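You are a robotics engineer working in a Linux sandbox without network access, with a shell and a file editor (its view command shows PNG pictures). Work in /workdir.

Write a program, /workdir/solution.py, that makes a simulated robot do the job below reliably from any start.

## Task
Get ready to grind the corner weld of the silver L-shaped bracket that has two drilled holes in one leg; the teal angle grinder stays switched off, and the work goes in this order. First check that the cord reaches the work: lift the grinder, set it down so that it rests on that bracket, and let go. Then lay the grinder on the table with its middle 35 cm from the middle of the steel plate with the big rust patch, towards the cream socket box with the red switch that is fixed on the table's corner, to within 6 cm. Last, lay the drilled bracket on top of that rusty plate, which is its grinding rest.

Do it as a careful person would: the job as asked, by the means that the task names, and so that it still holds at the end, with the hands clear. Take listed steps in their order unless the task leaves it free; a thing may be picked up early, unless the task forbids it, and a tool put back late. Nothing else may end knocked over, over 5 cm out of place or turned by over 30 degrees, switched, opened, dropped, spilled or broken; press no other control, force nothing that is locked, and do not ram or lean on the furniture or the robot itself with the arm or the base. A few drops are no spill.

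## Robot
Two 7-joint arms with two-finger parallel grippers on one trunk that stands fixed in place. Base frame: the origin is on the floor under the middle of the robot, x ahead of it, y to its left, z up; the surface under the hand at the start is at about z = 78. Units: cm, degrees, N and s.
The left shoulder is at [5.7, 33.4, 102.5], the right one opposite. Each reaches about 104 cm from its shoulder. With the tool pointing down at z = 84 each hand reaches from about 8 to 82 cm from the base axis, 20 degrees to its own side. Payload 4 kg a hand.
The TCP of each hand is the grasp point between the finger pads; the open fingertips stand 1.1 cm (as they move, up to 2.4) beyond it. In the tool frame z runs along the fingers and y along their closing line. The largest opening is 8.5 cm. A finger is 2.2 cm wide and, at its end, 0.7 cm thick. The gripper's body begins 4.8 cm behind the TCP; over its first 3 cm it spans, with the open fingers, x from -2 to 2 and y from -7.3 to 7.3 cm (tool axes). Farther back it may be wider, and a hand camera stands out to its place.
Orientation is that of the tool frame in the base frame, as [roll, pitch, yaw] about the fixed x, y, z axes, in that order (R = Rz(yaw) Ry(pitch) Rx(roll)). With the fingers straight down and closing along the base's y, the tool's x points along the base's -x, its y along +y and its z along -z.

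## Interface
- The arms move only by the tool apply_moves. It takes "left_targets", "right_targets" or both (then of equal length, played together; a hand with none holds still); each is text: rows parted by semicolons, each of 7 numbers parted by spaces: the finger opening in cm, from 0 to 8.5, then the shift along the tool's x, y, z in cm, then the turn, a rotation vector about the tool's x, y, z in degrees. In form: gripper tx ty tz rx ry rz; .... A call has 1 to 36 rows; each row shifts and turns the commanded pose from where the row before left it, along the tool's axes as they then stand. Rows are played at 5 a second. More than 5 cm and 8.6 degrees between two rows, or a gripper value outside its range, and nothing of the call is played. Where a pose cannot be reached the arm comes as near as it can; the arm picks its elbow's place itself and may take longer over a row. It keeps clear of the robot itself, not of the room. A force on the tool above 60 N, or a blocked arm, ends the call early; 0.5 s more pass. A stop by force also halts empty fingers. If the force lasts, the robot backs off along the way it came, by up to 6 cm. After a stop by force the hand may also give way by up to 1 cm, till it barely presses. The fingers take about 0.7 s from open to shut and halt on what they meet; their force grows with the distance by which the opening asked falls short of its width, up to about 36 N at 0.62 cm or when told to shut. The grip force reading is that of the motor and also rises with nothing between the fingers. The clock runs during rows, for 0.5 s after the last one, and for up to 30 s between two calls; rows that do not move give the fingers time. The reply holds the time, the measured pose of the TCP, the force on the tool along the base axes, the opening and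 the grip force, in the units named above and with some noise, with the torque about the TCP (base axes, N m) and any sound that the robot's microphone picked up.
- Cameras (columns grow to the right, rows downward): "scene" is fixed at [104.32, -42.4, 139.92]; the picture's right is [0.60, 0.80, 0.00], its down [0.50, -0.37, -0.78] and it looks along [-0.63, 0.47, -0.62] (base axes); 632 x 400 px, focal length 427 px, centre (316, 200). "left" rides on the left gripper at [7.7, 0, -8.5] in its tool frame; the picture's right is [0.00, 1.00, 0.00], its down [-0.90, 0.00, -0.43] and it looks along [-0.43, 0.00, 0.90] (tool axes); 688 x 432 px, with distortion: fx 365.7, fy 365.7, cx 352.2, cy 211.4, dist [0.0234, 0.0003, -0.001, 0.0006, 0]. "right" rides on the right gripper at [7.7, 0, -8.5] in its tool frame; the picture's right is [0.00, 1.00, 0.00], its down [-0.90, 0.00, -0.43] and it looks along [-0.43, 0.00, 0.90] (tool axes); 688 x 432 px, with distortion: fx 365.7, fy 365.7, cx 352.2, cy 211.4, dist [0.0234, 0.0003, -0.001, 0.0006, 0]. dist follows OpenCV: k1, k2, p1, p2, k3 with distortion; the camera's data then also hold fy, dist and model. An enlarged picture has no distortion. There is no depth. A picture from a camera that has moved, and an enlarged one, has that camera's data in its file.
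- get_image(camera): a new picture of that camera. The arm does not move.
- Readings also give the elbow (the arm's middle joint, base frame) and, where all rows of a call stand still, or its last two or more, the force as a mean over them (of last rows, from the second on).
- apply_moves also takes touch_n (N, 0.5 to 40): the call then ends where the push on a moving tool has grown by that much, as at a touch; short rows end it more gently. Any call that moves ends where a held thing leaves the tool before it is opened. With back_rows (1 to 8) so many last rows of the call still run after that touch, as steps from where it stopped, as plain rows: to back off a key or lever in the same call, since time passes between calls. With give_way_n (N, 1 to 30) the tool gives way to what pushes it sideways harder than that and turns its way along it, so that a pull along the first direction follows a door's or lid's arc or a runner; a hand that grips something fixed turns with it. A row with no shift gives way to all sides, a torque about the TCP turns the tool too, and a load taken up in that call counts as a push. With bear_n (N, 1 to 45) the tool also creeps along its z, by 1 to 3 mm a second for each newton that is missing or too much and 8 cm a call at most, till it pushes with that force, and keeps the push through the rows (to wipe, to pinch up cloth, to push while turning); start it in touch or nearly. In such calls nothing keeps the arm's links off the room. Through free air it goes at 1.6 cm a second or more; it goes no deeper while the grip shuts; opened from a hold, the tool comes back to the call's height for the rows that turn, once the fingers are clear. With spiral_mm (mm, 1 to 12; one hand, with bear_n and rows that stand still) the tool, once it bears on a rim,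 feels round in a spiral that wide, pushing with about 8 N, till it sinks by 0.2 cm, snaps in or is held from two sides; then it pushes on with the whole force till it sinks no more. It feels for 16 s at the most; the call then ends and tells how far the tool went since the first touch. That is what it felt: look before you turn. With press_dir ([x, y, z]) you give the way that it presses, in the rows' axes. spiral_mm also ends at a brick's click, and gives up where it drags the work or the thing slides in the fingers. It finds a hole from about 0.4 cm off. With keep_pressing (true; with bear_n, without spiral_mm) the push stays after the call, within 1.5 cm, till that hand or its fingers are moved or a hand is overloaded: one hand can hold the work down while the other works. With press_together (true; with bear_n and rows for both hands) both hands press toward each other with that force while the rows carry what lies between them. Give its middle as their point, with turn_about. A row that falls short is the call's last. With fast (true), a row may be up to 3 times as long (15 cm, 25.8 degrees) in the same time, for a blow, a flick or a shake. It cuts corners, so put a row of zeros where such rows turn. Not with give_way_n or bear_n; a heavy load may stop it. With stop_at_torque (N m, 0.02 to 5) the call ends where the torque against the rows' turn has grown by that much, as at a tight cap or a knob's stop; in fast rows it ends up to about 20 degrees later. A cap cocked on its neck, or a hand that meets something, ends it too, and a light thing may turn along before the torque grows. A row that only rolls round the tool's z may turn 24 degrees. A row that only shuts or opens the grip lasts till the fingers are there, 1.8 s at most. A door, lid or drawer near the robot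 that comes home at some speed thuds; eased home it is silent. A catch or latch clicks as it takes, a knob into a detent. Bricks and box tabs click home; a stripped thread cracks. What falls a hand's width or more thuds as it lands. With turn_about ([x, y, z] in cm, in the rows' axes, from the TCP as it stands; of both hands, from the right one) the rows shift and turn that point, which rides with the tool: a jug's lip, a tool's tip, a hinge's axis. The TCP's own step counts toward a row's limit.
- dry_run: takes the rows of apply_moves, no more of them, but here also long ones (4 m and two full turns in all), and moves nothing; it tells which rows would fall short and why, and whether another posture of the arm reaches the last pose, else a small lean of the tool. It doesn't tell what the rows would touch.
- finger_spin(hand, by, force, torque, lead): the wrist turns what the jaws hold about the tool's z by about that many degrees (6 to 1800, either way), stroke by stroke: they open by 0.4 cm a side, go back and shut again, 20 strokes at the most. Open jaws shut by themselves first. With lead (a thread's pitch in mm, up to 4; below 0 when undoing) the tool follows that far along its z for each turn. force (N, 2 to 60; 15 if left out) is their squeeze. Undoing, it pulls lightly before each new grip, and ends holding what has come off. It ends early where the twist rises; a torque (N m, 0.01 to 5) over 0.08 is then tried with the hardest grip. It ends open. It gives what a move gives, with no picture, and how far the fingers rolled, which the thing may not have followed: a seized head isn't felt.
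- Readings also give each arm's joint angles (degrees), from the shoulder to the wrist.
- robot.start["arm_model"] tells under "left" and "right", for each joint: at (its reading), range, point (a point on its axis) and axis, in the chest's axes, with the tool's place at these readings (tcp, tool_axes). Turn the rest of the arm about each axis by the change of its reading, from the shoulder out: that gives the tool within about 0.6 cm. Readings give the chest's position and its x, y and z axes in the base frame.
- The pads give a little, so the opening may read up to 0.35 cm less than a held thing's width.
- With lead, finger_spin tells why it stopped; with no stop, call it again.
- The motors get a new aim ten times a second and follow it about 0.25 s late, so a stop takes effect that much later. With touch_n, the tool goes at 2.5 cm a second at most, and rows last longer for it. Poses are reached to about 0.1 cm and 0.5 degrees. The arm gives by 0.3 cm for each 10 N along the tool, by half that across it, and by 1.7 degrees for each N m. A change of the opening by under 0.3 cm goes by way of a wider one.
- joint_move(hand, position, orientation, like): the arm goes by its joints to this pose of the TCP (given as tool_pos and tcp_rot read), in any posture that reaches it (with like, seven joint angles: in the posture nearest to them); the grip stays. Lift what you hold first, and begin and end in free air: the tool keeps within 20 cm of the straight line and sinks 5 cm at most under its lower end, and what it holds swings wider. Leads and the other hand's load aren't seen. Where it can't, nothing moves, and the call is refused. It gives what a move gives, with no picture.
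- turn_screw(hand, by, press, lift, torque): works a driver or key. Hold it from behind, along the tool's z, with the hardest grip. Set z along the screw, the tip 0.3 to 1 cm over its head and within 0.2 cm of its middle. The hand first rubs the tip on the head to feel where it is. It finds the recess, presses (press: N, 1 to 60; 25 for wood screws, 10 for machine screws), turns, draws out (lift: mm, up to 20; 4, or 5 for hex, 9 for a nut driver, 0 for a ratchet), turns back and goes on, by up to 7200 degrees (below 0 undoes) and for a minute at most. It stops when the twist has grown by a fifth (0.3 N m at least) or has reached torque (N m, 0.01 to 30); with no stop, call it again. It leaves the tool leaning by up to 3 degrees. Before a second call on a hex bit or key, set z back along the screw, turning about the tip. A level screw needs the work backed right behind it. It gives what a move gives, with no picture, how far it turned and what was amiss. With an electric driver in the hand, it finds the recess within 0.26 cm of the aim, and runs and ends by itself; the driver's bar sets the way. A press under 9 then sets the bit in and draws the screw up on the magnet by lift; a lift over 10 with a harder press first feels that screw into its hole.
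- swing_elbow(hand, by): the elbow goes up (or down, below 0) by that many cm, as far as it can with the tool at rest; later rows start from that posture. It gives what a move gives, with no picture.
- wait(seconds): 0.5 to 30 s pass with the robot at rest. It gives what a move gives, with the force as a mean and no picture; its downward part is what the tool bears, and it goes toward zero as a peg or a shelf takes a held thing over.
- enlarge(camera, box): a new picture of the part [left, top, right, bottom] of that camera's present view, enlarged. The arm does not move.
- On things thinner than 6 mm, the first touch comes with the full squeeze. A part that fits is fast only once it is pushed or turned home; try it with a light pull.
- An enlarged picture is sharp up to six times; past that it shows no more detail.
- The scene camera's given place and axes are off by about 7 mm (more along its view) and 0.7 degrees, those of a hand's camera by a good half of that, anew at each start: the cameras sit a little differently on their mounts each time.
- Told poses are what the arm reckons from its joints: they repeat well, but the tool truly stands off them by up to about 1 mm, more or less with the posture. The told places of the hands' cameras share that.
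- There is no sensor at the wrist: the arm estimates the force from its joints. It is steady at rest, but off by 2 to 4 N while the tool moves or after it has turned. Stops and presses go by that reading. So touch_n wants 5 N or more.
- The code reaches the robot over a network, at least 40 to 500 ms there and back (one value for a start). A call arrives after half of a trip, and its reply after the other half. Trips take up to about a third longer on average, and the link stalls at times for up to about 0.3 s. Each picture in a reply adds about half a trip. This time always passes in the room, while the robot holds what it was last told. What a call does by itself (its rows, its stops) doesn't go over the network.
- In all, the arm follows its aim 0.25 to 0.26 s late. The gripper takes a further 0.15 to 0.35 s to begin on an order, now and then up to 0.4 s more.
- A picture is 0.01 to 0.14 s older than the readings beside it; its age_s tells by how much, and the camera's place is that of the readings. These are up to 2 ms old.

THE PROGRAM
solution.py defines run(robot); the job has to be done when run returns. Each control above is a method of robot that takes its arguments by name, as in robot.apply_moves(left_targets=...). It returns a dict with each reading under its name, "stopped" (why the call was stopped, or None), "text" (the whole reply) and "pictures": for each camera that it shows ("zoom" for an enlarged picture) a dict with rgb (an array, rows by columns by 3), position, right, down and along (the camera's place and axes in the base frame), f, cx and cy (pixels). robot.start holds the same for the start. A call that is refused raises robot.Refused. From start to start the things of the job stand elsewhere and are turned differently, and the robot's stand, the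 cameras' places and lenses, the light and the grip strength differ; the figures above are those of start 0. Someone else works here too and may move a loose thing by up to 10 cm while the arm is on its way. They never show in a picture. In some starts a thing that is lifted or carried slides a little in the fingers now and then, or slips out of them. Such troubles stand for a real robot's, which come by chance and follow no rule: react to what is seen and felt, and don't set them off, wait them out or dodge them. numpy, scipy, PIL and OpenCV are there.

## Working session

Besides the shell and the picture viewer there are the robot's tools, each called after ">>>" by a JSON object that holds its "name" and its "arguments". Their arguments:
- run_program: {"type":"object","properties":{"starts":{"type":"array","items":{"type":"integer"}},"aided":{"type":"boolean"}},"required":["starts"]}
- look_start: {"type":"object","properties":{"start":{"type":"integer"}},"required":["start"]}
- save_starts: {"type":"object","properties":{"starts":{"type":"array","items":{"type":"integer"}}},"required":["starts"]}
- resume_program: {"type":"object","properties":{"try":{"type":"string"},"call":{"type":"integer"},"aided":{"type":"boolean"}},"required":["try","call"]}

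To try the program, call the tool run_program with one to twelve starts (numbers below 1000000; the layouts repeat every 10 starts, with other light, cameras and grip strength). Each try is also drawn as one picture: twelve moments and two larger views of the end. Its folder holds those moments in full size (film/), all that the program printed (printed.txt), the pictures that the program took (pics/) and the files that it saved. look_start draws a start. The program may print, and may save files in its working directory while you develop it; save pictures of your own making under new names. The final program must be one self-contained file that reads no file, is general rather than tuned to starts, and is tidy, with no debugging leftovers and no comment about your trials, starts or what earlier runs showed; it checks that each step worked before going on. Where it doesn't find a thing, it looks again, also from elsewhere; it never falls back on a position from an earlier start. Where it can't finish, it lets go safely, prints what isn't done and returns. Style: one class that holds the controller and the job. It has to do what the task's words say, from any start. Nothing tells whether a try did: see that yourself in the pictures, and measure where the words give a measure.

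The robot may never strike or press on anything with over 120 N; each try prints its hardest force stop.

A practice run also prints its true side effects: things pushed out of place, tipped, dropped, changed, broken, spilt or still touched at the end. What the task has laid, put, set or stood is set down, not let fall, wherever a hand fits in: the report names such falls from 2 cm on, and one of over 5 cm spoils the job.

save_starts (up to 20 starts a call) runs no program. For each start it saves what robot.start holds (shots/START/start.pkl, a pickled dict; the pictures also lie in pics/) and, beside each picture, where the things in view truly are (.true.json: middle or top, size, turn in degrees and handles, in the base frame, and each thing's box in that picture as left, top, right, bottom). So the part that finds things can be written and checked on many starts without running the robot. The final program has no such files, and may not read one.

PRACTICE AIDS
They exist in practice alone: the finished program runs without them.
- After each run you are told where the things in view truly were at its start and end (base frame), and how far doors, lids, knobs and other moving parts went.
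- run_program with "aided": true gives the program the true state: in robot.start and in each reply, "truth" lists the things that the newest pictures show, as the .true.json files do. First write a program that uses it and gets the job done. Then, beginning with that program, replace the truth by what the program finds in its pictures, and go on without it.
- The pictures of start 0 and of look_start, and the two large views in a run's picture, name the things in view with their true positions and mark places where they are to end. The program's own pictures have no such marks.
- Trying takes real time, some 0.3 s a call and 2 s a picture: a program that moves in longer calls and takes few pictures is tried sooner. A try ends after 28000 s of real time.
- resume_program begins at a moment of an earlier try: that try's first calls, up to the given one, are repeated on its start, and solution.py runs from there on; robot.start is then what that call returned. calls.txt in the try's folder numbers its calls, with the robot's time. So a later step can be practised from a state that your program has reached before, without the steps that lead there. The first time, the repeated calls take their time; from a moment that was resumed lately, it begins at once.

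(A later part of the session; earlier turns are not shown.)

```bash
cd /workdir; for s in 17 4 14 24; do echo $s; cat runs/014_start$s/log.txt; done
```

```text
17
22.8 [16: dx 7.7 dz 0.2 t2 w7.6 F0] [17: dx 7.7 dz 0.1 t1 w7.6 F-16] [20: dx 7.7 dz -0.2 t1 w7.6 F-19] [24: dx 7.6 dz -0.2 t0 w7.6 F-19]
22.4 [44: dx 7.6 dz 0.2 t2 w7.6 F1] [46: dx 7.6 dz 0.1 t2 w7.6 F-18] [49: dx 7.6 dz -0.2 t1 w7.6 F-18] [53: dx 7.6 dz -0.1 t0 w7.6 F-19]
22.7 [72: dx 7.5 dz 0.2 t2 w7.6 F0] [74: dx 7.6 dz 0.2 t2 w7.6 F-19] [77: dx 7.5 dz -0.1 t0 w7.6 F-19] [81: dx 7.5 dz 0.0 t1 w7.6 F-18]
23.3 [100: dx 7.6 dz 0.0 t2 w7.6 F3] [102: dx 7.7 dz -0.1 t2 w7.6 F-18] [104: dx 7.7 dz -0.4 t1 w7.6 F-17] [109: dx 7.6 dz -0.3 t0 w7.6 F-17]
4
20.2 [25: dx 7.6 dz 0.2 t2 w7.6 F4] [26: dx 7.6 dz 0.1 t2 w7.6 F-16] [29: dx 7.6 dz -0.2 t1 w7.6 F-17] [33: dx 7.7 dz 0.0 t0 w7.6 F-17]
19.7 [51: dx 7.6 dz 0.2 t2 w7.6 F2] [53: dx 7.6 dz 0.0 t2 w7.6 F-21] [55: dx 7.7 dz -0.1 t1 w7.6 F-20] [60: dx 7.7 dz -0.1 t0 w7.6 F-19]
20.0 [78: dx 7.4 dz 0.3 t2 w7.6 F4] [80: dx 7.5 dz 0.4 t3 w7.6 F-20] [82: dx 7.5 dz 0.0 t1 w7.6 F-18] [87: dx 7.6 dz 0.1 t1 w7.6 F-20]
19.4 [108: dx 7.5 dz 0.2 t2 w7.6 F0] [109: dx 7.5 dz 0.3 t3 w7.6 F-18] [112: dx 7.5 dz -0.2 t0 w7.6 F-17] [117: dx 7.5 dz -0.0 t1 w7.6 F-18]
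14
30.7 [17: dx 7.6 dz 0.2 t2 w7.6 F1] [20: dx 7.6 dz 0.0 t1 w7.6 F-18] [22: dx 7.6 dz 0.0 t1 w7.6 F-19] [28: dx 7.6 dz -0.0 t1 w7.6 F-17]
31.0 [51: dx 7.5 dz 0.2 t2 w7.6 F3] [53: dx 7.6 dz 0.2 t2 w7.6 F-17] [56: dx 7.6 dz -0.2 t1 w7.6 F-19] [61: dx 7.6 dz 0.0 t1 w7.6 F-16]
31.0 [84: dx 7.5 dz 0.2 t2 w7.6 F1] [86: dx 7.6 dz 0.3 t4 w7.6 F-20] [89: dx 7.6 dz -0.1 t0 w7.6 F-21] [95: dx 7.6 dz 0.0 t1 w7.6 F-18]
30.6 [119: dx 7.5 dz 0.3 t2 w7.6 F4] [121: dx 7.6 dz 0.3 t2 w7.6 F-16] [124: dx 7.6 dz 0.0 t0 w7.6 F-19] [129: dx 7.5 dz 0.0 t1 w7.6 F-16]
24
33.7 [16: dx 7.5 dz 0.2 t2 w7.6 F2] [18: dx 7.5 dz 0.2 t3 w7.6 F-15] [21: dx 7.6 dz -0.0 t0 w7.6 F-18] [24: dx 3.5 dz 5.7 t2 w1.6 F2 in row 12 (right hand): the held thing left the tool; the commanded pose]
33.9 [41: dx 7.5 dz 0.2 t2 w7.6 F2] [43: dx 7.5 dz 0.2 t3 w7.6 F-18] [45: dx 7.6 dz -0.0 t1 w7.6 F-18] [50: dx 7.4 dz 0.2 t3 w7.6 F-19]
33.9 [69: dx 7.5 dz 0.2 t2 w7.6 F3] [71: dx 7.6 dz 0.2 t2 w7.6 F-19] [74: dx 7.6 dz -0.1 t0 w7.6 F-19] [78: dx 7.6 dz -0.0 t0 w7.6 F-17]
33.5 [97: dx 7.6 dz 0.2 t2 w7.6 F0] [99: dx 7.5 dz 0.3 t3 w7.6 F-15] [102: dx 7.6 dz -0.1 t1 w7.6 F-18] [107: dx 7.5 dz 0.0 t1 w7.6 F-18]
```

```bash
cd /workdir && ls -R dev | head -50 && ls runs && cat dev/geo.py
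```

```text
dev:
aided1.py
base.py
geo.py
mont.py
002_start3
003_start6
004_start18
005_start2
006_start7
007_start7
008_start7
009_start1
009_start2
009_start8
010_start4
011_start4
012_start4
012_start8
013_start17
013_start7
014_start14
014_start17
014_start24
014_start4
import numpy as np, cv2, pickle, glob, json
def project(pic,P):
    d=np.asarray(P,float)-pic['position']; z=d@pic['along']; z=np.where(z<1e-3,np.nan,z)
    x=d@pic['right']/z; y=d@pic['down']/z
    if 'dist' in pic:
        k1,k2,p1,p2,k3=pic['dist']; r=x*x+y*y; s=1+r*(k1+r*(k2+r*k3))
        x,y=x*s+2*p1*x*y+p2*(r+2*x*x),y*s+p1*(r+2*y*y)+2*p2*x*y
    return np.stack([pic['cx']+pic['f']*x,pic['cy']+pic.get('fy',pic['f'])*y],-1)
def ray(pic,u,v):
    K=np.array([[pic['f'],0,pic['cx']],[0,pic['f'],pic['cy']],[0,0,1]])
    x,y=cv2.undistortPoints(np.array([[[u,v]]],float),K,np.array(pic.get('dist',np.zeros(5)),float))[0,0]
    return pic['along']+x*pic['right']+y*pic['down']
def onz(pic,u,v,z):
    d=ray(pic,u,v); return pic['position']+d*(z-pic['position'][2])/d[2]
def tri(obs):
    A=np.zeros((3,3));b=np.zeros(3)
    for pic,u,v in obs:
        d=ray(pic,u,v);d/=np.linalg.norm(d);M=np.eye(3)-np.outer(d,d);A+=M;b+=M@pic['position']
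    return np.linalg.solve(A,b)
def rect(pic,o,ex,ey,xr,yr,s=25,grid=True):
    xs=np.arange(xr[0],xr[1],1/s); ys=np.arange(yr[1],yr[0],-1/s)
    P=np.array(o)+xs[None,:,None]*ex+ys[:,None,None]*ey
    uv=np.nan_to_num(project(pic,P),nan=-9).astype(np.float32)
    im=cv2.remap(pic['rgb'][...,::-1].copy(),uv[...,0],uv[...,1],cv2.INTER_CUBIC)
    if grid:
        for x in range(int(xr[0]),int(xr[1])+1):
            for y in range(int(yr[0]),int(yr[1])+1):
                c=(int((x-xr[0])*s),int((yr[1]-y)*s))
                cv2.circle(im,c,2 if x%5==0 and y%5==0 else 1,(0,0,255) if x==0 or y==0 else (0,255,255),-1)
    return im
```

```bash
cd /workdir && cat dev/aided1.py
```

```text
import pickle
import cv2
import numpy as np
from scipy.spatial.transform import Rotation

OPEN = 8.5
import builtins
def print(*a):
    with open('log.txt','a') as f: builtins.print(*a, file=f)
SHOULDER = {"left": np.array([5.7, 33.4, 102.5]), "right": np.array([5.7, -33.4, 102.5])}
MIRROR = {"left": -1.0, "right": 1.0}
UPPER_ARM, FOREARM, HAND = 42.1, 31.4, 31.0
CAMERA_AT = np.array([7.7, 0.0, -8.5])
CAMERA_LOOK = np.array([-0.4305, 0.0, 0.9026])


class Job:
    def __init__(self, robot):
        self.robot = robot
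        self.state = robot.start
        self.opening = {"left": OPEN, "right": OPEN}
        self.table = 78.0
        self.truth = {}
        self.n = 0
        self.note(robot.start)

    def note(self, r):
        for o in r.get('truth') or []:
            old = self.truth.get(o['name'])
            if old and o['name'] in ('angle grinder', 'drilled steel bracket', 'rusty base plate') and (np.linalg.norm(np.subtract(old['centre'], o['centre'])) > 0.15 or old['tilt'] != o['tilt']):
                print('      TRUE', o['name'], o['centre'], o['yaw'], o['tilt'])
            self.truth[o['name']] = o

    def log(self, h, what):
        s = self.state
        print('t', s['time'], what, h[0], np.round(self.pose(h), 1), *[s[h + '_' + k] for k in ('contact_force', 'gripper_width', 'grasp_force')], np.round(s[h + '_joint angles']).astype(int), s['stopped'] or '', [(k, v) for k, v in s.items() if 'sound' in k or 'hear' in k])

    @staticmethod
    def wrap(a):
        return (a + 180.0) % 360.0 - 180.0

    @staticmethod
    def unit(a):
        a = np.radians(a)
        return np.stack([np.cos(a), np.sin(a)], -1)

    @staticmethod
    def bearing(v):
        return np.degrees(np.arctan2(v[..., 1], v[..., 0]))

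    @staticmethod
    def axes(pose):
        return Rotation.from_euler("xyz", [180.0, -pose[4], pose[3]], degrees=True).as_matrix()

    def frame(self, hand):
        return (np.array(self.state[hand + "_tool_pos"], float),
                Rotation.from_euler("xyz", self.state[hand + "_tcp_rot"], degrees=True).as_matrix())

    def pose(self, hand):
        _, pitch, yaw = self.state[hand + "_tcp_rot"]
        return np.array([*self.state[hand + "_tool_pos"], yaw, -pitch])

    def polar(self, hand, pose):
        out = pose[:2] - HAND * np.sin(np.radians(pose[4])) * self.unit(pose[3]) - SHOULDER[hand][:2]
        az = self.bearing(out)
        return np.array([np.hypot(*out), az, pose[2], self.wrap(pose[3] - az), pose[4]])

    def cartesian(self, hand, polar):
        r, az, z, twist, lean = polar
        xy = SHOULDER[hand][:2] + r * self.unit(az) + HAND * np.sin(np.radians(lean)) * self.unit(az + twist)
        return np.array([*xy, z, az + twist, lean])

    def strain(self, hand, polar):
        r, _, z, twist, lean = np.atleast_2d(polar).T
        tw, le = np.radians(twist), np.radians(lean)
        up = z + HAND * np.cos(le) - SHOULDER[hand][2]
        d = np.hypot(r, up)
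        slope = np.arctan2(up, r) - np.arccos(np.clip((d * d + FOREARM ** 2 - UPPER_ARM ** 2) / (2 * d * FOREARM), -1, 1))
        bend = np.degrees(np.arccos(np.cos(slope) * np.sin(le) * np.cos(tw) - np.sin(slope) * np.cos(le)))
        return float(np.max([(d - 66) / 6, (32 - d) / 7, (bend - 100) / 14, (abs(twist) - 150) / 22, 0.6 * (25 - bend) / 25, 0 * d]))

    def arc(self, hand, a, b, bulge=0.0):
        pa, pb = self.polar(hand, a), self.polar(hand, b)
        t = np.linspace(0, 1, 13)[1:, None]
        path = pa + t * (pb - pa)
        path[:, 0] += bulge * np.sin(np.pi * t[:, 0])
        return [self.cartesian(hand, p) for p in path], self.strain(hand, path)

    def rows(self, hand, path, step, turn):
        place, axes = self.frame(hand)
        rows = []
        for pose in path:
            shift = pose[:3] - place
            spin = Rotation.from_matrix(axes.T @ self.axes(pose)).as_rotvec(degrees=True)
            count = int(max(np.linalg.norm(shift) / step, np.linalg.norm(spin) / turn)) + 1
            for _ in range(count):
                rows.append([self.opening[hand], *(axes.T @ shift / count), *(spin / count)])
                axes = axes @ Rotation.from_rotvec(spin / count, degrees=True).as_matrix()
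            place = pose[:3]
        return rows

    @staticmethod
    def targets(hand, rows):
        return {hand + "_targets": "; ".join(" ".join("%.4f" % v for v in row) for row in rows)}

    def reachable(self, hand, path):
        text = self.robot.dry_run(**self.targets(hand, self.rows(hand, path, 100, 90)))["text"]
        if 'short' in text: print('   dry:', text[:200])
        return "short" not in text

    def play(self, hand, rows, what='', **options):
        for i in range(0, len(rows), 36):
            self.state = self.robot.apply_moves(**self.targets(hand, rows[i:i + 36]), **options)
            self.note(self.state); self.log(hand, what)
            if self.state["stopped"]:
                return False
        return True

    def move(self, hand, path, step=3.0, turn=7.0, **options):
        return self.play(hand, self.rows(hand, path, step, turn), 'move', **options)

    def fingers(self, hand, opening):
        self.opening[hand] = opening
        self.play(hand, [[opening, 0, 0, 0, 0, 0, 0]] * 3, 'fingers')

    def travel(self, hand, pose):
        _, az, _, twist, _ = self.polar(hand, pose)
        like = [MIRROR[hand] * az, 40, 0, 75, 0, 70, MIRROR[hand] * twist]
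        try:
            self.state = self.robot.joint_move(hand=hand, position=[float(v) for v in pose[:3]],
                                               orientation=[180.0, -float(pose[4]), float(self.wrap(pose[3]))], like=[float(v) for v in like])
            self.note(self.state); self.log(hand, 'travel')
        except self.robot.Refused as e:
            print('REFUSED', np.round(pose, 1), e)
            self.move(hand, self.arc(hand, self.pose(hand), pose)[0])

    def view_pose(self, target, yaw, lean, distance):
        axes = self.axes([0, 0, 0, yaw, lean])
        return np.array([*(np.array(target) - axes @ (CAMERA_AT + distance * CAMERA_LOOK)), yaw, lean])

    def best_view(self, hand, target, yaw, lean, distance):
        options = []
        for dy in (0, 20, -20, 45, -45, 90, -90, 180):
            for dl in range(0, 60, 8):
                pose = self.view_pose(target, yaw + dy, lean - dl, distance)
                strain = self.strain(hand, self.polar(hand, pose))
                options.append((abs(dy) / 60 + dl / 25 + strain + 20 * max(strain - 0.8, 0), pose))
        return min(options, key=lambda o: o[0])[1]

    def shot(self, cam, tag, around=None):
        r = self.robot.get_image(camera=cam); self.note(r)
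        pic = r['pictures'][cam]
        st = {k: v for k, v in self.state.items() if k not in ('pictures', 'truth')}
        pickle.dump(dict(pic=pic, cam=cam, truth=dict(self.truth), st=st), open('s%02d_%s_%s.pkl' % (self.n, cam[0], tag), 'wb')); self.n += 1
        if around is not None:
            d = np.array(around) - pic['position']; z = d @ pic['along']
            u, v, w = pic['cx'] + pic['f'] * (d @ pic['right']) / z, pic['cy'] + pic['f'] * (d @ pic['down']) / z, pic['f'] * 26 / z
            H, W = pic['rgb'].shape[:2]
            try:
                r = self.robot.enlarge(camera=cam, box=[int(max(u - w, 0)), int(max(v - w * .75, 0)), int(min(u + w, W)), int(min(v + w * .75, H))])
                z = r['pictures']['zoom']
                if self.n < 12: print('zoom', [k for k in r], {k: (v if k != 'rgb' else v.shape) for k, v in z.items()}, u, v, w)
                pickle.dump(dict(pic=z, cam=cam, truth=dict(self.truth), st=st), open('s%02d_%s_%sZ.pkl' % (self.n, cam[0], tag), 'wb')); self.n += 1
            except self.robot.Refused as e:
                print('REFUSED', e)

    def thing(self, name):
        o = self.truth[name]
        return np.array([*o['centre'], o['yaw']], float)

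    @staticmethod
    def raised(pose, by, lean=0.0):
        return pose + np.array([0, 0, by, 0, lean])

    def grip_pose(self, g, lean):
        le = np.radians(lean)
        z = g[2] + 2.4 - (4.8 * np.cos(le) - 2 * np.sin(le))
        return np.array([*(g[:2] - 1.3 * self.unit(g[3])), max(z, g[2] - 0.85), g[3], lean])

    def grip_strain(self, g, lean):
        p = self.grip_pose(g, lean)
        return self.strain('right', [self.polar('right', q) for q in (p, self.raised(p, 9), self.raised(p, 4.5, 4))])

    def draw_closer(self):
        h = 'right'
        g = self.thing('angle grinder')
        lean = min((5, 0, -5, -10, -15, -20), key=lambda l: self.grip_strain(g, l) + abs(l) / 40)
        p = self.grip_pose(g, 0); p[2] = g[2] - 0.3; p[3] += 180; p[4] = -lean
        self.travel(h, self.best_view(h, g[:3], p[3], 20, 30)); self.shot(h, 'dlook')
        if np.linalg.norm(self.thing('angle grinder')[:2] - g[:2]) > 1: return
        self.move(h, self.arc(h, self.pose(h), self.raised(p, 10))[0][2::3]); self.shot(h, 'dhover')
        if np.linalg.norm(self.thing('angle grinder')[:2] - g[:2]) > 1: return
        self.move(h, [p], 0.5, touch_n=10); self.shot(h, 'dlow')
        self.fingers(h, 0)
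        opts = []
        for d in range(0, 30, 3):
            for a in range(0, 360, 30):
                for t in (0, 20, -20, 40, -40):
                    g2 = g + [*(d * self.unit(a)), 0, t]
                    s = self.grip_strain(g2, 30)
                    if s < 0.7: opts.append((d + abs(t) / 4 + 5 * s, g2))
        g2 = min(opts, key=lambda o: o[0])[1]; print('drag to', g2)
        q = p.copy(); q[:2] = self.grip_pose(g2, 0)[:2]; q[3] = g2[3] + 180
        self.move(h, [q], 1, 2.5)
        self.fingers(h, OPEN)
        self.move(h, [self.raised(q, 16)])

    def pick_grinder(self, goals):
        h = 'right'
        for attempt in range(6):
            g = self.thing('angle grinder')
            lean = min((26, 30, 34, 38), key=lambda l: max(self.grip_strain(g, l), min(self.grip_strain(q, l) for q in goals)) + abs(l - 31) / 25)
            print('lean', lean, self.grip_strain(g, lean), min(self.grip_strain(q, lean) for q in goals))
            if self.grip_strain(g, lean) > 1:
                self.draw_closer(); continue
            p = self.grip_pose(g, lean)
            self.travel(h, self.best_view(h, [*(g[:2] + 3 * self.unit(g[3])), g[2]], g[3], 25, 32)); self.shot(h, 'glook')
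            if np.linalg.norm(self.thing('angle grinder')[:2] - g[:2]) > 0.5: continue
            self.move(h, self.arc(h, self.pose(h), self.raised(p, 9))[0][2::3]); self.shot(h, 'ghover')
            if np.linalg.norm(self.thing('angle grinder')[:2] - g[:2]) > 0.5:
                self.move(h, [self.raised(p, 17, -10)]); continue
            self.reachable(h, [p])
            self.move(h, [self.raised(p, 1)], 0.5, touch_n=10); self.shot(h, 'glow')
            if np.linalg.norm(self.thing('angle grinder')[:2] - g[:2]) > 0.5:
                self.move(h, [self.raised(p, 9), self.raised(p, 17, -10)]); continue
            self.move(h, [p], 0.2, touch_n=7)
            self.fingers(h, 0); self.shot(h, 'gshut')
            self.move(h, [self.raised(p, 4.6, 4)], 0.6); self.shot(h, 'gheld')
            if self.holding(h): return lean
            self.fingers(h, OPEN); self.move(h, [self.raised(p, 9), self.raised(p, 17, -10)])

    def holding(self, h):
        return self.state[h + '_gripper_width'] > 1.5 and not self.state['stopped']

    def put_grinder(self, goals, watch):
        h = 'right'
        for attempt in range(4):
            lean = self.pick_grinder(goals())
            for k in range(3):
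                opts = []
                for q in goals():
                    p = self.grip_pose(q, lean); top = self.raised(p, 81.3 + 4.6 - q[2], 4)
                    for bulge in (0, 8, 16):
                        path, s = self.arc(h, self.pose(h), top, bulge)
                        opts.append((max(s, self.grip_strain(q, lean)) + bulge / 60 + abs(self.polar(h, top)[3] - self.polar(h, self.pose(h))[3]) / 200, path, p, q))
                opts.sort(key=lambda o: o[0])
                for c, path, p, q in opts[:6]:
                    if self.reachable(h, path + [p]): break
                print('goal', np.round(q, 1), c)
                self.move(h, path, 1.5, 4)
                self.shot(h, 'gover'); self.shot('left', 'watch', self.thing(watch)[:3]); self.shot('scene', 'watch', self.thing(watch)[:3])
                if not self.holding(h) or min(np.linalg.norm(q[:2] - o[:2]) for o in goals()) < 0.7: break
            ok = self.holding(h)
            if ok:
                self.move(h, [self.raised(p, -1, 2.5)], 0.2, touch_n=16)
                for k in range(4):
                    self.state = self.robot.wait(seconds=0.5)
                    if self.state[h + '_contact_force'][2] > -5: break
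                    self.move(h, [self.raised(self.pose(h), -0.25)])
            self.fingers(h, OPEN)
            p = self.pose(h)
            self.move(h, [self.raised(p, 9), self.raised(p, 15, -5)])
            g = self.thing('angle grinder')
            self.travel(h, self.best_view(h, [*(g[:2] + 3 * self.unit(g[3])), g[2]], g[3], 25, 34)); self.shot(h, 'gcheck')
            if ok: return

    def bracket(self):
        k = self.thing('drilled steel bracket')
        es, el = self.unit(k[3]), self.unit(k[3] - 90)
        return k[:2] - 9.7 * es - 12.6 * el, el, es

    def on_bracket(self):
        c, el, es = self.bracket(); c = c + 1.25 * (el + es); out = []
        for a, b in ((el, es), (es, el)):
            v = 10.9 * a - 13.0 * b; v /= np.linalg.norm(v)
            out.append(np.array([*(c + 10.9 * a - 7.6 * v), 83.85, self.bearing(v)]))
        return out

    def on_table(self):
        p = self.thing('rusty base plate')[:2] + [15.6, -31.3]
        return [np.array([*p, 81.3, a]) for a in range(-45, 60, 15)]

    def lay_bracket(self):
        h = 'left'
        for attempt in range(5):
            c, el, es = self.bracket(); yaw = self.bearing(el)
            def plans(flips, leans):
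                pl = self.thing('rusty base plate'); opts = []
                for flip in flips:
                    for lean in leans:
                        for turn in (0, 180):
                            p = np.array([*(c + 8 * el + 1.25 * es), 80.75, yaw + flip, lean])
                            a = pl[3] + turn
                            q = np.array([*(pl[:2] + (8 - 8.5) * self.unit(a) + (1.25 - 6.5) * self.unit(a + 90)), 81.55, a + flip, lean])
                            s = self.strain(h, [self.polar(h, v) for v in (p, q, self.raised(p, 10), self.raised(q, 8))])
                            opts.append((s + abs(lean) / 30 + abs(self.polar(h, p)[3] - self.polar(h, q)[3]) / 200, p, q, flip))
                return min(opts, key=lambda o: o[0])
            s, p, q, flip = plans((0, 180), (0, 15, -15, 30, -30)); print('bracket plan', s, p, q)
            self.travel(h, self.best_view(h, self.thing('rusty base plate')[:3], q[3], 25, 32)); self.shot(h, 'plook')
            self.travel(h, self.best_view(h, self.thing('drilled steel bracket')[:3], p[3], 25, 36)); self.shot(h, 'blook')
            if np.linalg.norm(self.bracket()[0] - c) > 0.5: continue
            self.move(h, self.arc(h, self.pose(h), self.raised(p, 9))[0][2::3]); self.shot(h, 'bhover')
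            if np.linalg.norm(self.bracket()[0] - c) > 0.5: continue
            self.opening[h] = 6.0
            self.move(h, [p], 0.5, touch_n=10); self.shot(h, 'blow')
            if np.linalg.norm(self.bracket()[0] - c) < 0.5:
                self.fingers(h, 0); self.shot(h, 'bshut')
                self.move(h, [self.raised(p, 4.2)], 0.6); self.shot(h, 'bheld')
                for k in range(3):
                    if not self.holding(h): break
                    path = self.arc(h, self.pose(h), self.raised(q, 3.4))[0]; self.reachable(h, path)
                    self.move(h, path, 1.5, 4); self.shot(h, 'bover'); self.shot('right', 'bwatch', q[:3]); self.shot('scene', 'bwatch', q[:3])
                    q2 = plans((flip,), (p[4],))[2]
                    if np.linalg.norm(q2[:2] - q[:2]) < 0.5: break
                    q = q2
                ok = self.holding(h)
                if ok: self.move(h, [self.raised(q, -0.6)], 0.2, touch_n=8)
            else: ok = False
            self.fingers(h, 6.0)
            self.move(h, [self.raised(self.pose(h), 10)]); self.fingers(h, OPEN)
            if ok:
                self.travel(h, self.best_view(h, self.thing('drilled steel bracket')[:3], q[3], 25, 36)); self.shot(h, 'bcheck'); return

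    def run(self):
        for h, views in (('left', [([42, 15, 78], -150, 15, 48), ([62, 15, 78], -30, 20, 44), ([42, 10, 80], 72, -15, 52)]),
                         ('right', [([45, -35, 78], 150, 15, 48), ([88, -48, 78], 150, -10, 54), ([62, -20, 78], 20, 20, 46)])):
            self.move(h, [self.raised(self.pose(h), 3)])
            for v in views:
                self.travel(h, self.best_view(h, *v)); self.shot(h, 'survey')
        self.shot('scene', 'survey', self.thing('drilled steel bracket')[:3])
        self.put_grinder(self.on_bracket, 'drilled steel bracket')
        self.shot('left', 'rest', self.thing('drilled steel bracket')[:3])
        self.travel('left', self.best_view('left', self.thing('rusty base plate')[:3], 100, -15, 52))
        self.put_grinder(self.on_table, 'rusty base plate')
        self.travel('right', self.best_view('right', self.thing('rusty base plate')[:3], -105, -20, 56)); self.shot('right', 'pwatch')
        self.lay_bracket()
        self.shot('scene', 'end')


def run(robot):
    Job(robot).run()
```

```bash
cd /workdir && cat solution.py | tail -120; cat dev/mont.py; nproc; free -g
```

```text
                for c, path, p, q in opts[:6]:
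                    if self.reachable(h, path + [p]): break
                print('goal', np.round(q, 1), c)
                self.move(h, path, 1.5, 4)
                self.shot(h, 'gover'); self.shot('left', 'watch', self.thing(watch)[:3]); self.shot('scene', 'watch', self.thing(watch)[:3])
                if not self.holding(h) or min(np.linalg.norm(q[:2] - o[:2]) for o in goals()) < 0.7: break
            ok = self.holding(h)
            if ok:
                self.move(h, [self.raised(p, -1, 2.5)], 0.2, touch_n=16)
                for k in range(4):
                    self.state = self.robot.wait(seconds=0.5)
                    if self.state[h + '_contact_force'][2] > -5: break
                    self.move(h, [self.raised(self.pose(h), -0.25)])
            self.fingers(h, OPEN)
            p = self.pose(h)
            self.move(h, [self.raised(p, 9), self.raised(p, 15, -5)])
            g = self.thing('angle grinder')
            self.travel(h, self.best_view(h, [*(g[:2] + 3 * self.unit(g[3])), g[2]], g[3], 25, 34)); self.shot(h, 'gcheck')
            if ok: return

    def bracket(self):
        k = self.thing('drilled steel bracket')
        es, el = self.unit(k[3]), self.unit(k[3] - 90)
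        return k[:2] - 9.7 * es - 12.6 * el, el, es

    def on_bracket(self):
        c, el, es = self.bracket(); c = c + 1.25 * (el + es); out = []
        for a, b in ((el, es), (es, el)):
            v = 10.9 * a - 13.0 * b; v /= np.linalg.norm(v)
            out.append(np.array([*(c + 10.9 * a - 7.6 * v), 83.85, self.bearing(v)]))
        return out

    def on_table(self):
        p = self.thing('rusty base plate')[:2] + [15.6, -31.3]
        return [np.array([*p, 81.3, a]) for a in range(-45, 60, 15)]

    def lay_bracket(self):
        h = 'left'
        for attempt in range(5):
            c, el, es = self.bracket(); yaw = self.bearing(el)
            def plans(flips, leans):
                pl = self.thing('rusty base plate'); opts = []
                for flip in flips:
                    for lean in leans:
                        for turn in (0, 180):
                            p = np.array([*(c + 8 * el + 1.25 * es), 80.75, yaw + flip, lean])
                            a = pl[3] + turn
                            q = np.array([*(pl[:2] + (8 - 8.5) * self.unit(a) + (1.25 - 6.5) * self.unit(a + 90)), 81.55, a + flip, lean])
                            s = self.strain(h, [self.polar(h, v) for v in (p, q, self.raised(p, 10), self.raised(q, 8))])
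                            opts.append((s + abs(lean) / 30 + abs(self.polar(h, p)[3] - self.polar(h, q)[3]) / 200, p, q, flip))
                return min(opts, key=lambda o: o[0])
            s, p, q, flip = plans((0, 180), (0, 15, -15, 30, -30)); print('bracket plan', s, p, q)
            self.travel(h, self.best_view(h, self.thing('rusty base plate')[:3], q[3], 25, 32)); self.shot(h, 'plook')
            self.travel(h, self.best_view(h, self.thing('drilled steel bracket')[:3], p[3], 25, 36)); self.shot(h, 'blook')
            if np.linalg.norm(self.bracket()[0] - c) > 0.5: continue
            self.move(h, self.arc(h, self.pose(h), self.raised(p, 9))[0][2::3]); self.shot(h, 'bhover')
            if np.linalg.norm(self.bracket()[0] - c) > 0.5: continue
            self.opening[h] = 6.0
            self.move(h, [p], 0.5, touch_n=10); self.shot(h, 'blow')
            if np.linalg.norm(self.bracket()[0] - c) < 0.5:
                self.fingers(h, 0); self.shot(h, 'bshut')
                self.move(h, [self.raised(p, 4.2)], 0.6); self.shot(h, 'bheld')
                for k in range(3):
                    if not self.holding(h): break
                    path = self.arc(h, self.pose(h), self.raised(q, 3.4))[0]; self.reachable(h, path)
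                    self.move(h, path, 1.5, 4); self.shot(h, 'bover'); self.shot('right', 'bwatch', q[:3]); self.shot('scene', 'bwatch', q[:3])
                    q2 = plans((flip,), (p[4],))[2]
                    if np.linalg.norm(q2[:2] - q[:2]) < 0.5: break
                    q = q2
                ok = self.holding(h)
                if ok: self.move(h, [self.raised(q, -0.6)], 0.2, touch_n=8)
            else: ok = False
            self.fingers(h, 6.0)
            self.move(h, [self.raised(self.pose(h), 10)]); self.fingers(h, OPEN)
            if ok:
                self.travel(h, self.best_view(h, self.thing('drilled steel bracket')[:3], q[3], 25, 36)); self.shot(h, 'bcheck'); return

    def run(self):
        for h, views in (('left', [([42, 15, 78], -150, 15, 48), ([62, 15, 78], -30, 20, 44), ([42, 10, 80], 72, -15, 52)]),
                         ('right', [([45, -35, 78], 150, 15, 48), ([88, -48, 78], 150, -10, 54), ([62, -20, 78], 20, 20, 46)])):
            self.move(h, [self.raised(self.pose(h), 3)])
            for v in views:
                self.travel(h, self.best_view(h, *v)); self.shot(h, 'survey')
        self.shot('scene', 'survey', self.thing('drilled steel bracket')[:3])
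        self.put_grinder(self.on_bracket, 'drilled steel bracket')
        self.shot('left', 'rest', self.thing('drilled steel bracket')[:3])
        self.travel('left', self.best_view('left', self.thing('rusty base plate')[:3], 100, -15, 52))
        self.put_grinder(self.on_table, 'rusty base plate')
        self.travel('right', self.best_view('right', self.thing('rusty base plate')[:3], -105, -20, 56)); self.shot('right', 'pwatch')
        self.lay_bracket()
        self.shot('scene', 'end')



def run(robot):
    j = Job(robot); h='right'
    def note(r):
        for o in r.get('truth') or []: j.truth[o['name']] = o
    j.note = note; j.log = lambda *a: None
    j.move('left', [np.array([40, 40, 110, 180, 0.])])
    def rel():
        g = j.thing('angle grinder'); q = j.pose(h)
        return '[%.0f: dx %.1f dz %.1f t%d w%.1f F%.0f%s%s]' % (j.state['time'], (q[:2]-g[:2]) @ j.unit(g[3]), q[2]-g[2], j.truth['angle grinder']['tilt'], j.state['right_gripper_width'], j.state['right_contact_force'][2], ' '+j.state['stopped'][8:80] if j.state['stopped'] else '', ' '+j.state['heard'] if j.state.get('heard') else '')
    for cyc in range(4):
        for k in range(2):
            g = j.thing('angle grinder')
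            p = np.array([*(g[:2] + 7.6*j.unit(g[3])), 81.4, g[3], 36])
            back = np.array([*(-j.axes(p)[:,2]), 0, 0])
            if k == 0: j.travel(h, p + 18*back)
            j.move(h, [p + 11*back])
        j.move(h, [p], 0.4, touch_n=8)
        j.fingers(h, 0); out = [j.state['right_grasp_force'], rel()]
        j.move(h, [j.raised(p, 1.5, -2)], 0.3); out.append(rel())
        j.move(h, [j.raised(p, 4.5, -3)], 0.5); out.append(rel()); j.shot(h, 'held')
        if j.state['right_gripper_width'] > 7:
            j.move(h, [j.raised(p, 4.5, -3) + [-12, 0, 0, 20, 0], j.raised(p, 4.5, -3)], 1.5, 4); out.append(rel()); j.shot(h, 'held')
        if j.state['right_gripper_width'] > 7: j.move(h, [p], 0.4, touch_n=18)
        print(*out)
        j.fingers(h, OPEN)
        j.move(h, [j.pose(h) + 15*back]); j.shot('scene', 'x')
import sys,cv2,numpy as np,pickle
out=sys.argv[1]; cols=int(sys.argv[2]); sc=float(sys.argv[3]); ims=[]
for f in sys.argv[4:]:
    im=pickle.load(open(f,'rb'))['pic']['rgb'][...,::-1].copy() if f.endswith('pkl') else cv2.imread(f)
    im=cv2.resize(im,(int(688*sc),int(432*sc)),interpolation=cv2.INTER_AREA)
    cv2.putText(im,f.split('/')[-1][:18],(3,12),0,.4,(0,255,255),1); ims.append(im)
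while len(ims)%cols: ims.append(ims[0]*0)
cv2.imwrite(out,np.vstack([np.hstack(ims[i:i+cols]) for i in range(0,len(ims),cols)]))
2
               total        used        free      shared  buff/cache   available
Mem:               3           0           3           0           0           3
Swap:              0           0           0
```

```bash
cd /workdir && ls runs/009_start1 runs/009_start2 runs/013_start7 runs/011_start4 && python3 dev/mont.py /tmp/a.png 3 0.75 runs/009_start2/s0[0-7]*.pkl runs/009_start2/s08*.pkl
```

```text
runs/009_start1:
calls.txt
film
film.png
pics
printed.txt
s00_l_survey.pkl
s01_l_survey.pkl
s02_l_survey.pkl
s03_r_survey.pkl
s04_r_survey.pkl
s05_r_survey.pkl
s06_s_survey.pkl
s07_s_surveyZ.pkl
s08_r_dlook.pkl
s09_r_dhover.pkl
s10_r_dlow.pkl
s11_r_glook.pkl
s12_r_ghover.pkl
s13_r_glow.pkl
s14_r_gshut.pkl
s15_r_gheld.pkl
s16_r_gover.pkl
s17_l_watch.pkl
s18_l_watchZ.pkl
s19_s_watch.pkl
s20_s_watchZ.pkl
s21_r_gcheck.pkl
s22_l_rest.pkl
s23_l_restZ.pkl
s24_r_glook.pkl
s25_r_ghover.pkl
s26_r_glow.pkl
s27_r_gshut.pkl
s28_r_gheld.pkl
s29_r_gover.pkl
s30_l_watch.pkl
s31_l_watchZ.pkl
s32_s_watch.pkl
s33_s_watchZ.pkl
s34_r_gcheck.pkl
s35_r_glook.pkl
s36_r_ghover.pkl
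s37_r_glow.pkl
s38_r_gshut.pkl
s39_r_gheld.pkl
s40_r_gover.pkl
s41_l_watch.pkl
s42_l_watchZ.pkl
s43_s_watch.pkl
s44_s_watchZ.pkl
s45_r_gcheck.pkl
s46_r_pwatch.pkl
s47_l_plook.pkl
s48_l_blook.pkl
s49_l_bhover.pkl
s50_l_blow.pkl
s51_l_bshut.pkl
s52_l_bheld.pkl
s53_l_bover.pkl
s54_r_bwatch.pkl
s55_r_bwatchZ.pkl
s56_s_bwatch.pkl
s57_s_bwatchZ.pkl
s58_l_bcheck.pkl
s59_s_end.pkl
solution.py

runs/009_start2:
calls.txt
film
film.png
pics
printed.txt
s00_l_survey.pkl
s01_l_survey.pkl
s02_l_survey.pkl
s03_r_survey.pkl
s04_r_survey.pkl
s05_r_survey.pkl
s06_s_survey.pkl
s07_s_surveyZ.pkl
s08_r_dlook.pkl
s09_r_dhover.pkl
s10_r_dlow.pkl
s11_r_glook.pkl
s12_r_ghover.pkl
s13_r_glow.pkl
s14_r_gshut.pkl
s15_r_gheld.pkl
s16_r_gover.pkl
s17_l_watch.pkl
s18_l_watchZ.pkl
s19_s_watch.pkl
s20_s_watchZ.pkl
s21_r_gcheck.pkl
s22_l_rest.pkl
s23_l_restZ.pkl
s24_r_glook.pkl
s25_r_ghover.pkl
s26_r_glow.pkl
s27_r_gshut.pkl
s28_r_gheld.pkl
s29_r_gover.pkl
s30_l_watch.pkl
s31_l_watchZ.pkl
s32_s_watch.pkl
s33_s_watchZ.pkl
s34_r_gcheck.pkl
s35_r_glook.pkl
s36_r_ghover.pkl
s37_r_glow.pkl
s38_r_gshut.pkl
s39_r_gheld.pkl
s40_r_glook.pkl
s41_r_ghover.pkl
s42_r_glow.pkl
s43_r_gshut.pkl
s44_r_gheld.pkl
s45_r_glook.pkl
s46_r_ghover.pkl
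s47_r_glow.pkl
s48_r_gshut.pkl
s49_r_gheld.pkl
s50_r_glook.pkl
s51_r_ghover.pkl
s52_r_glow.pkl
s53_r_gshut.pkl
s54_r_gheld.pkl
s55_r_glook.pkl
s56_r_ghover.pkl
s57_r_glow.pkl
s58_r_gshut.pkl
s59_r_gheld.pkl
s60_r_glook.pkl
s61_r_ghover.pkl
s62_r_glow.pkl
s63_r_gshut.pkl
s64_r_gheld.pkl
solution.py

runs/011_start4:
calls.txt
film
film.png
log.txt
pics
printed.txt
s00_r_tail.pkl
s01_r_a.pkl
s02_r_b.pkl
s03_r_c.pkl
s04_s_t.pkl
s05_r_d.pkl
s06_s_t.pkl
s07_s_z.pkl
s08_s_zZ.pkl
s09_r_e.pkl
s10_s_t.pkl
s11_s_t.pkl
s12_s_t.pkl
s13_s_t.pkl
s14_s_t.pkl
solution.py

runs/013_start7:
calls.txt
film
film.png
log.txt
pics
printed.txt
s00_s_x.pkl
s01_s_x.pkl
s02_s_x.pkl
s03_r_held.pkl
s04_r_held.pkl
s05_r_held.pkl
s06_r_held.pkl
solution.py
```

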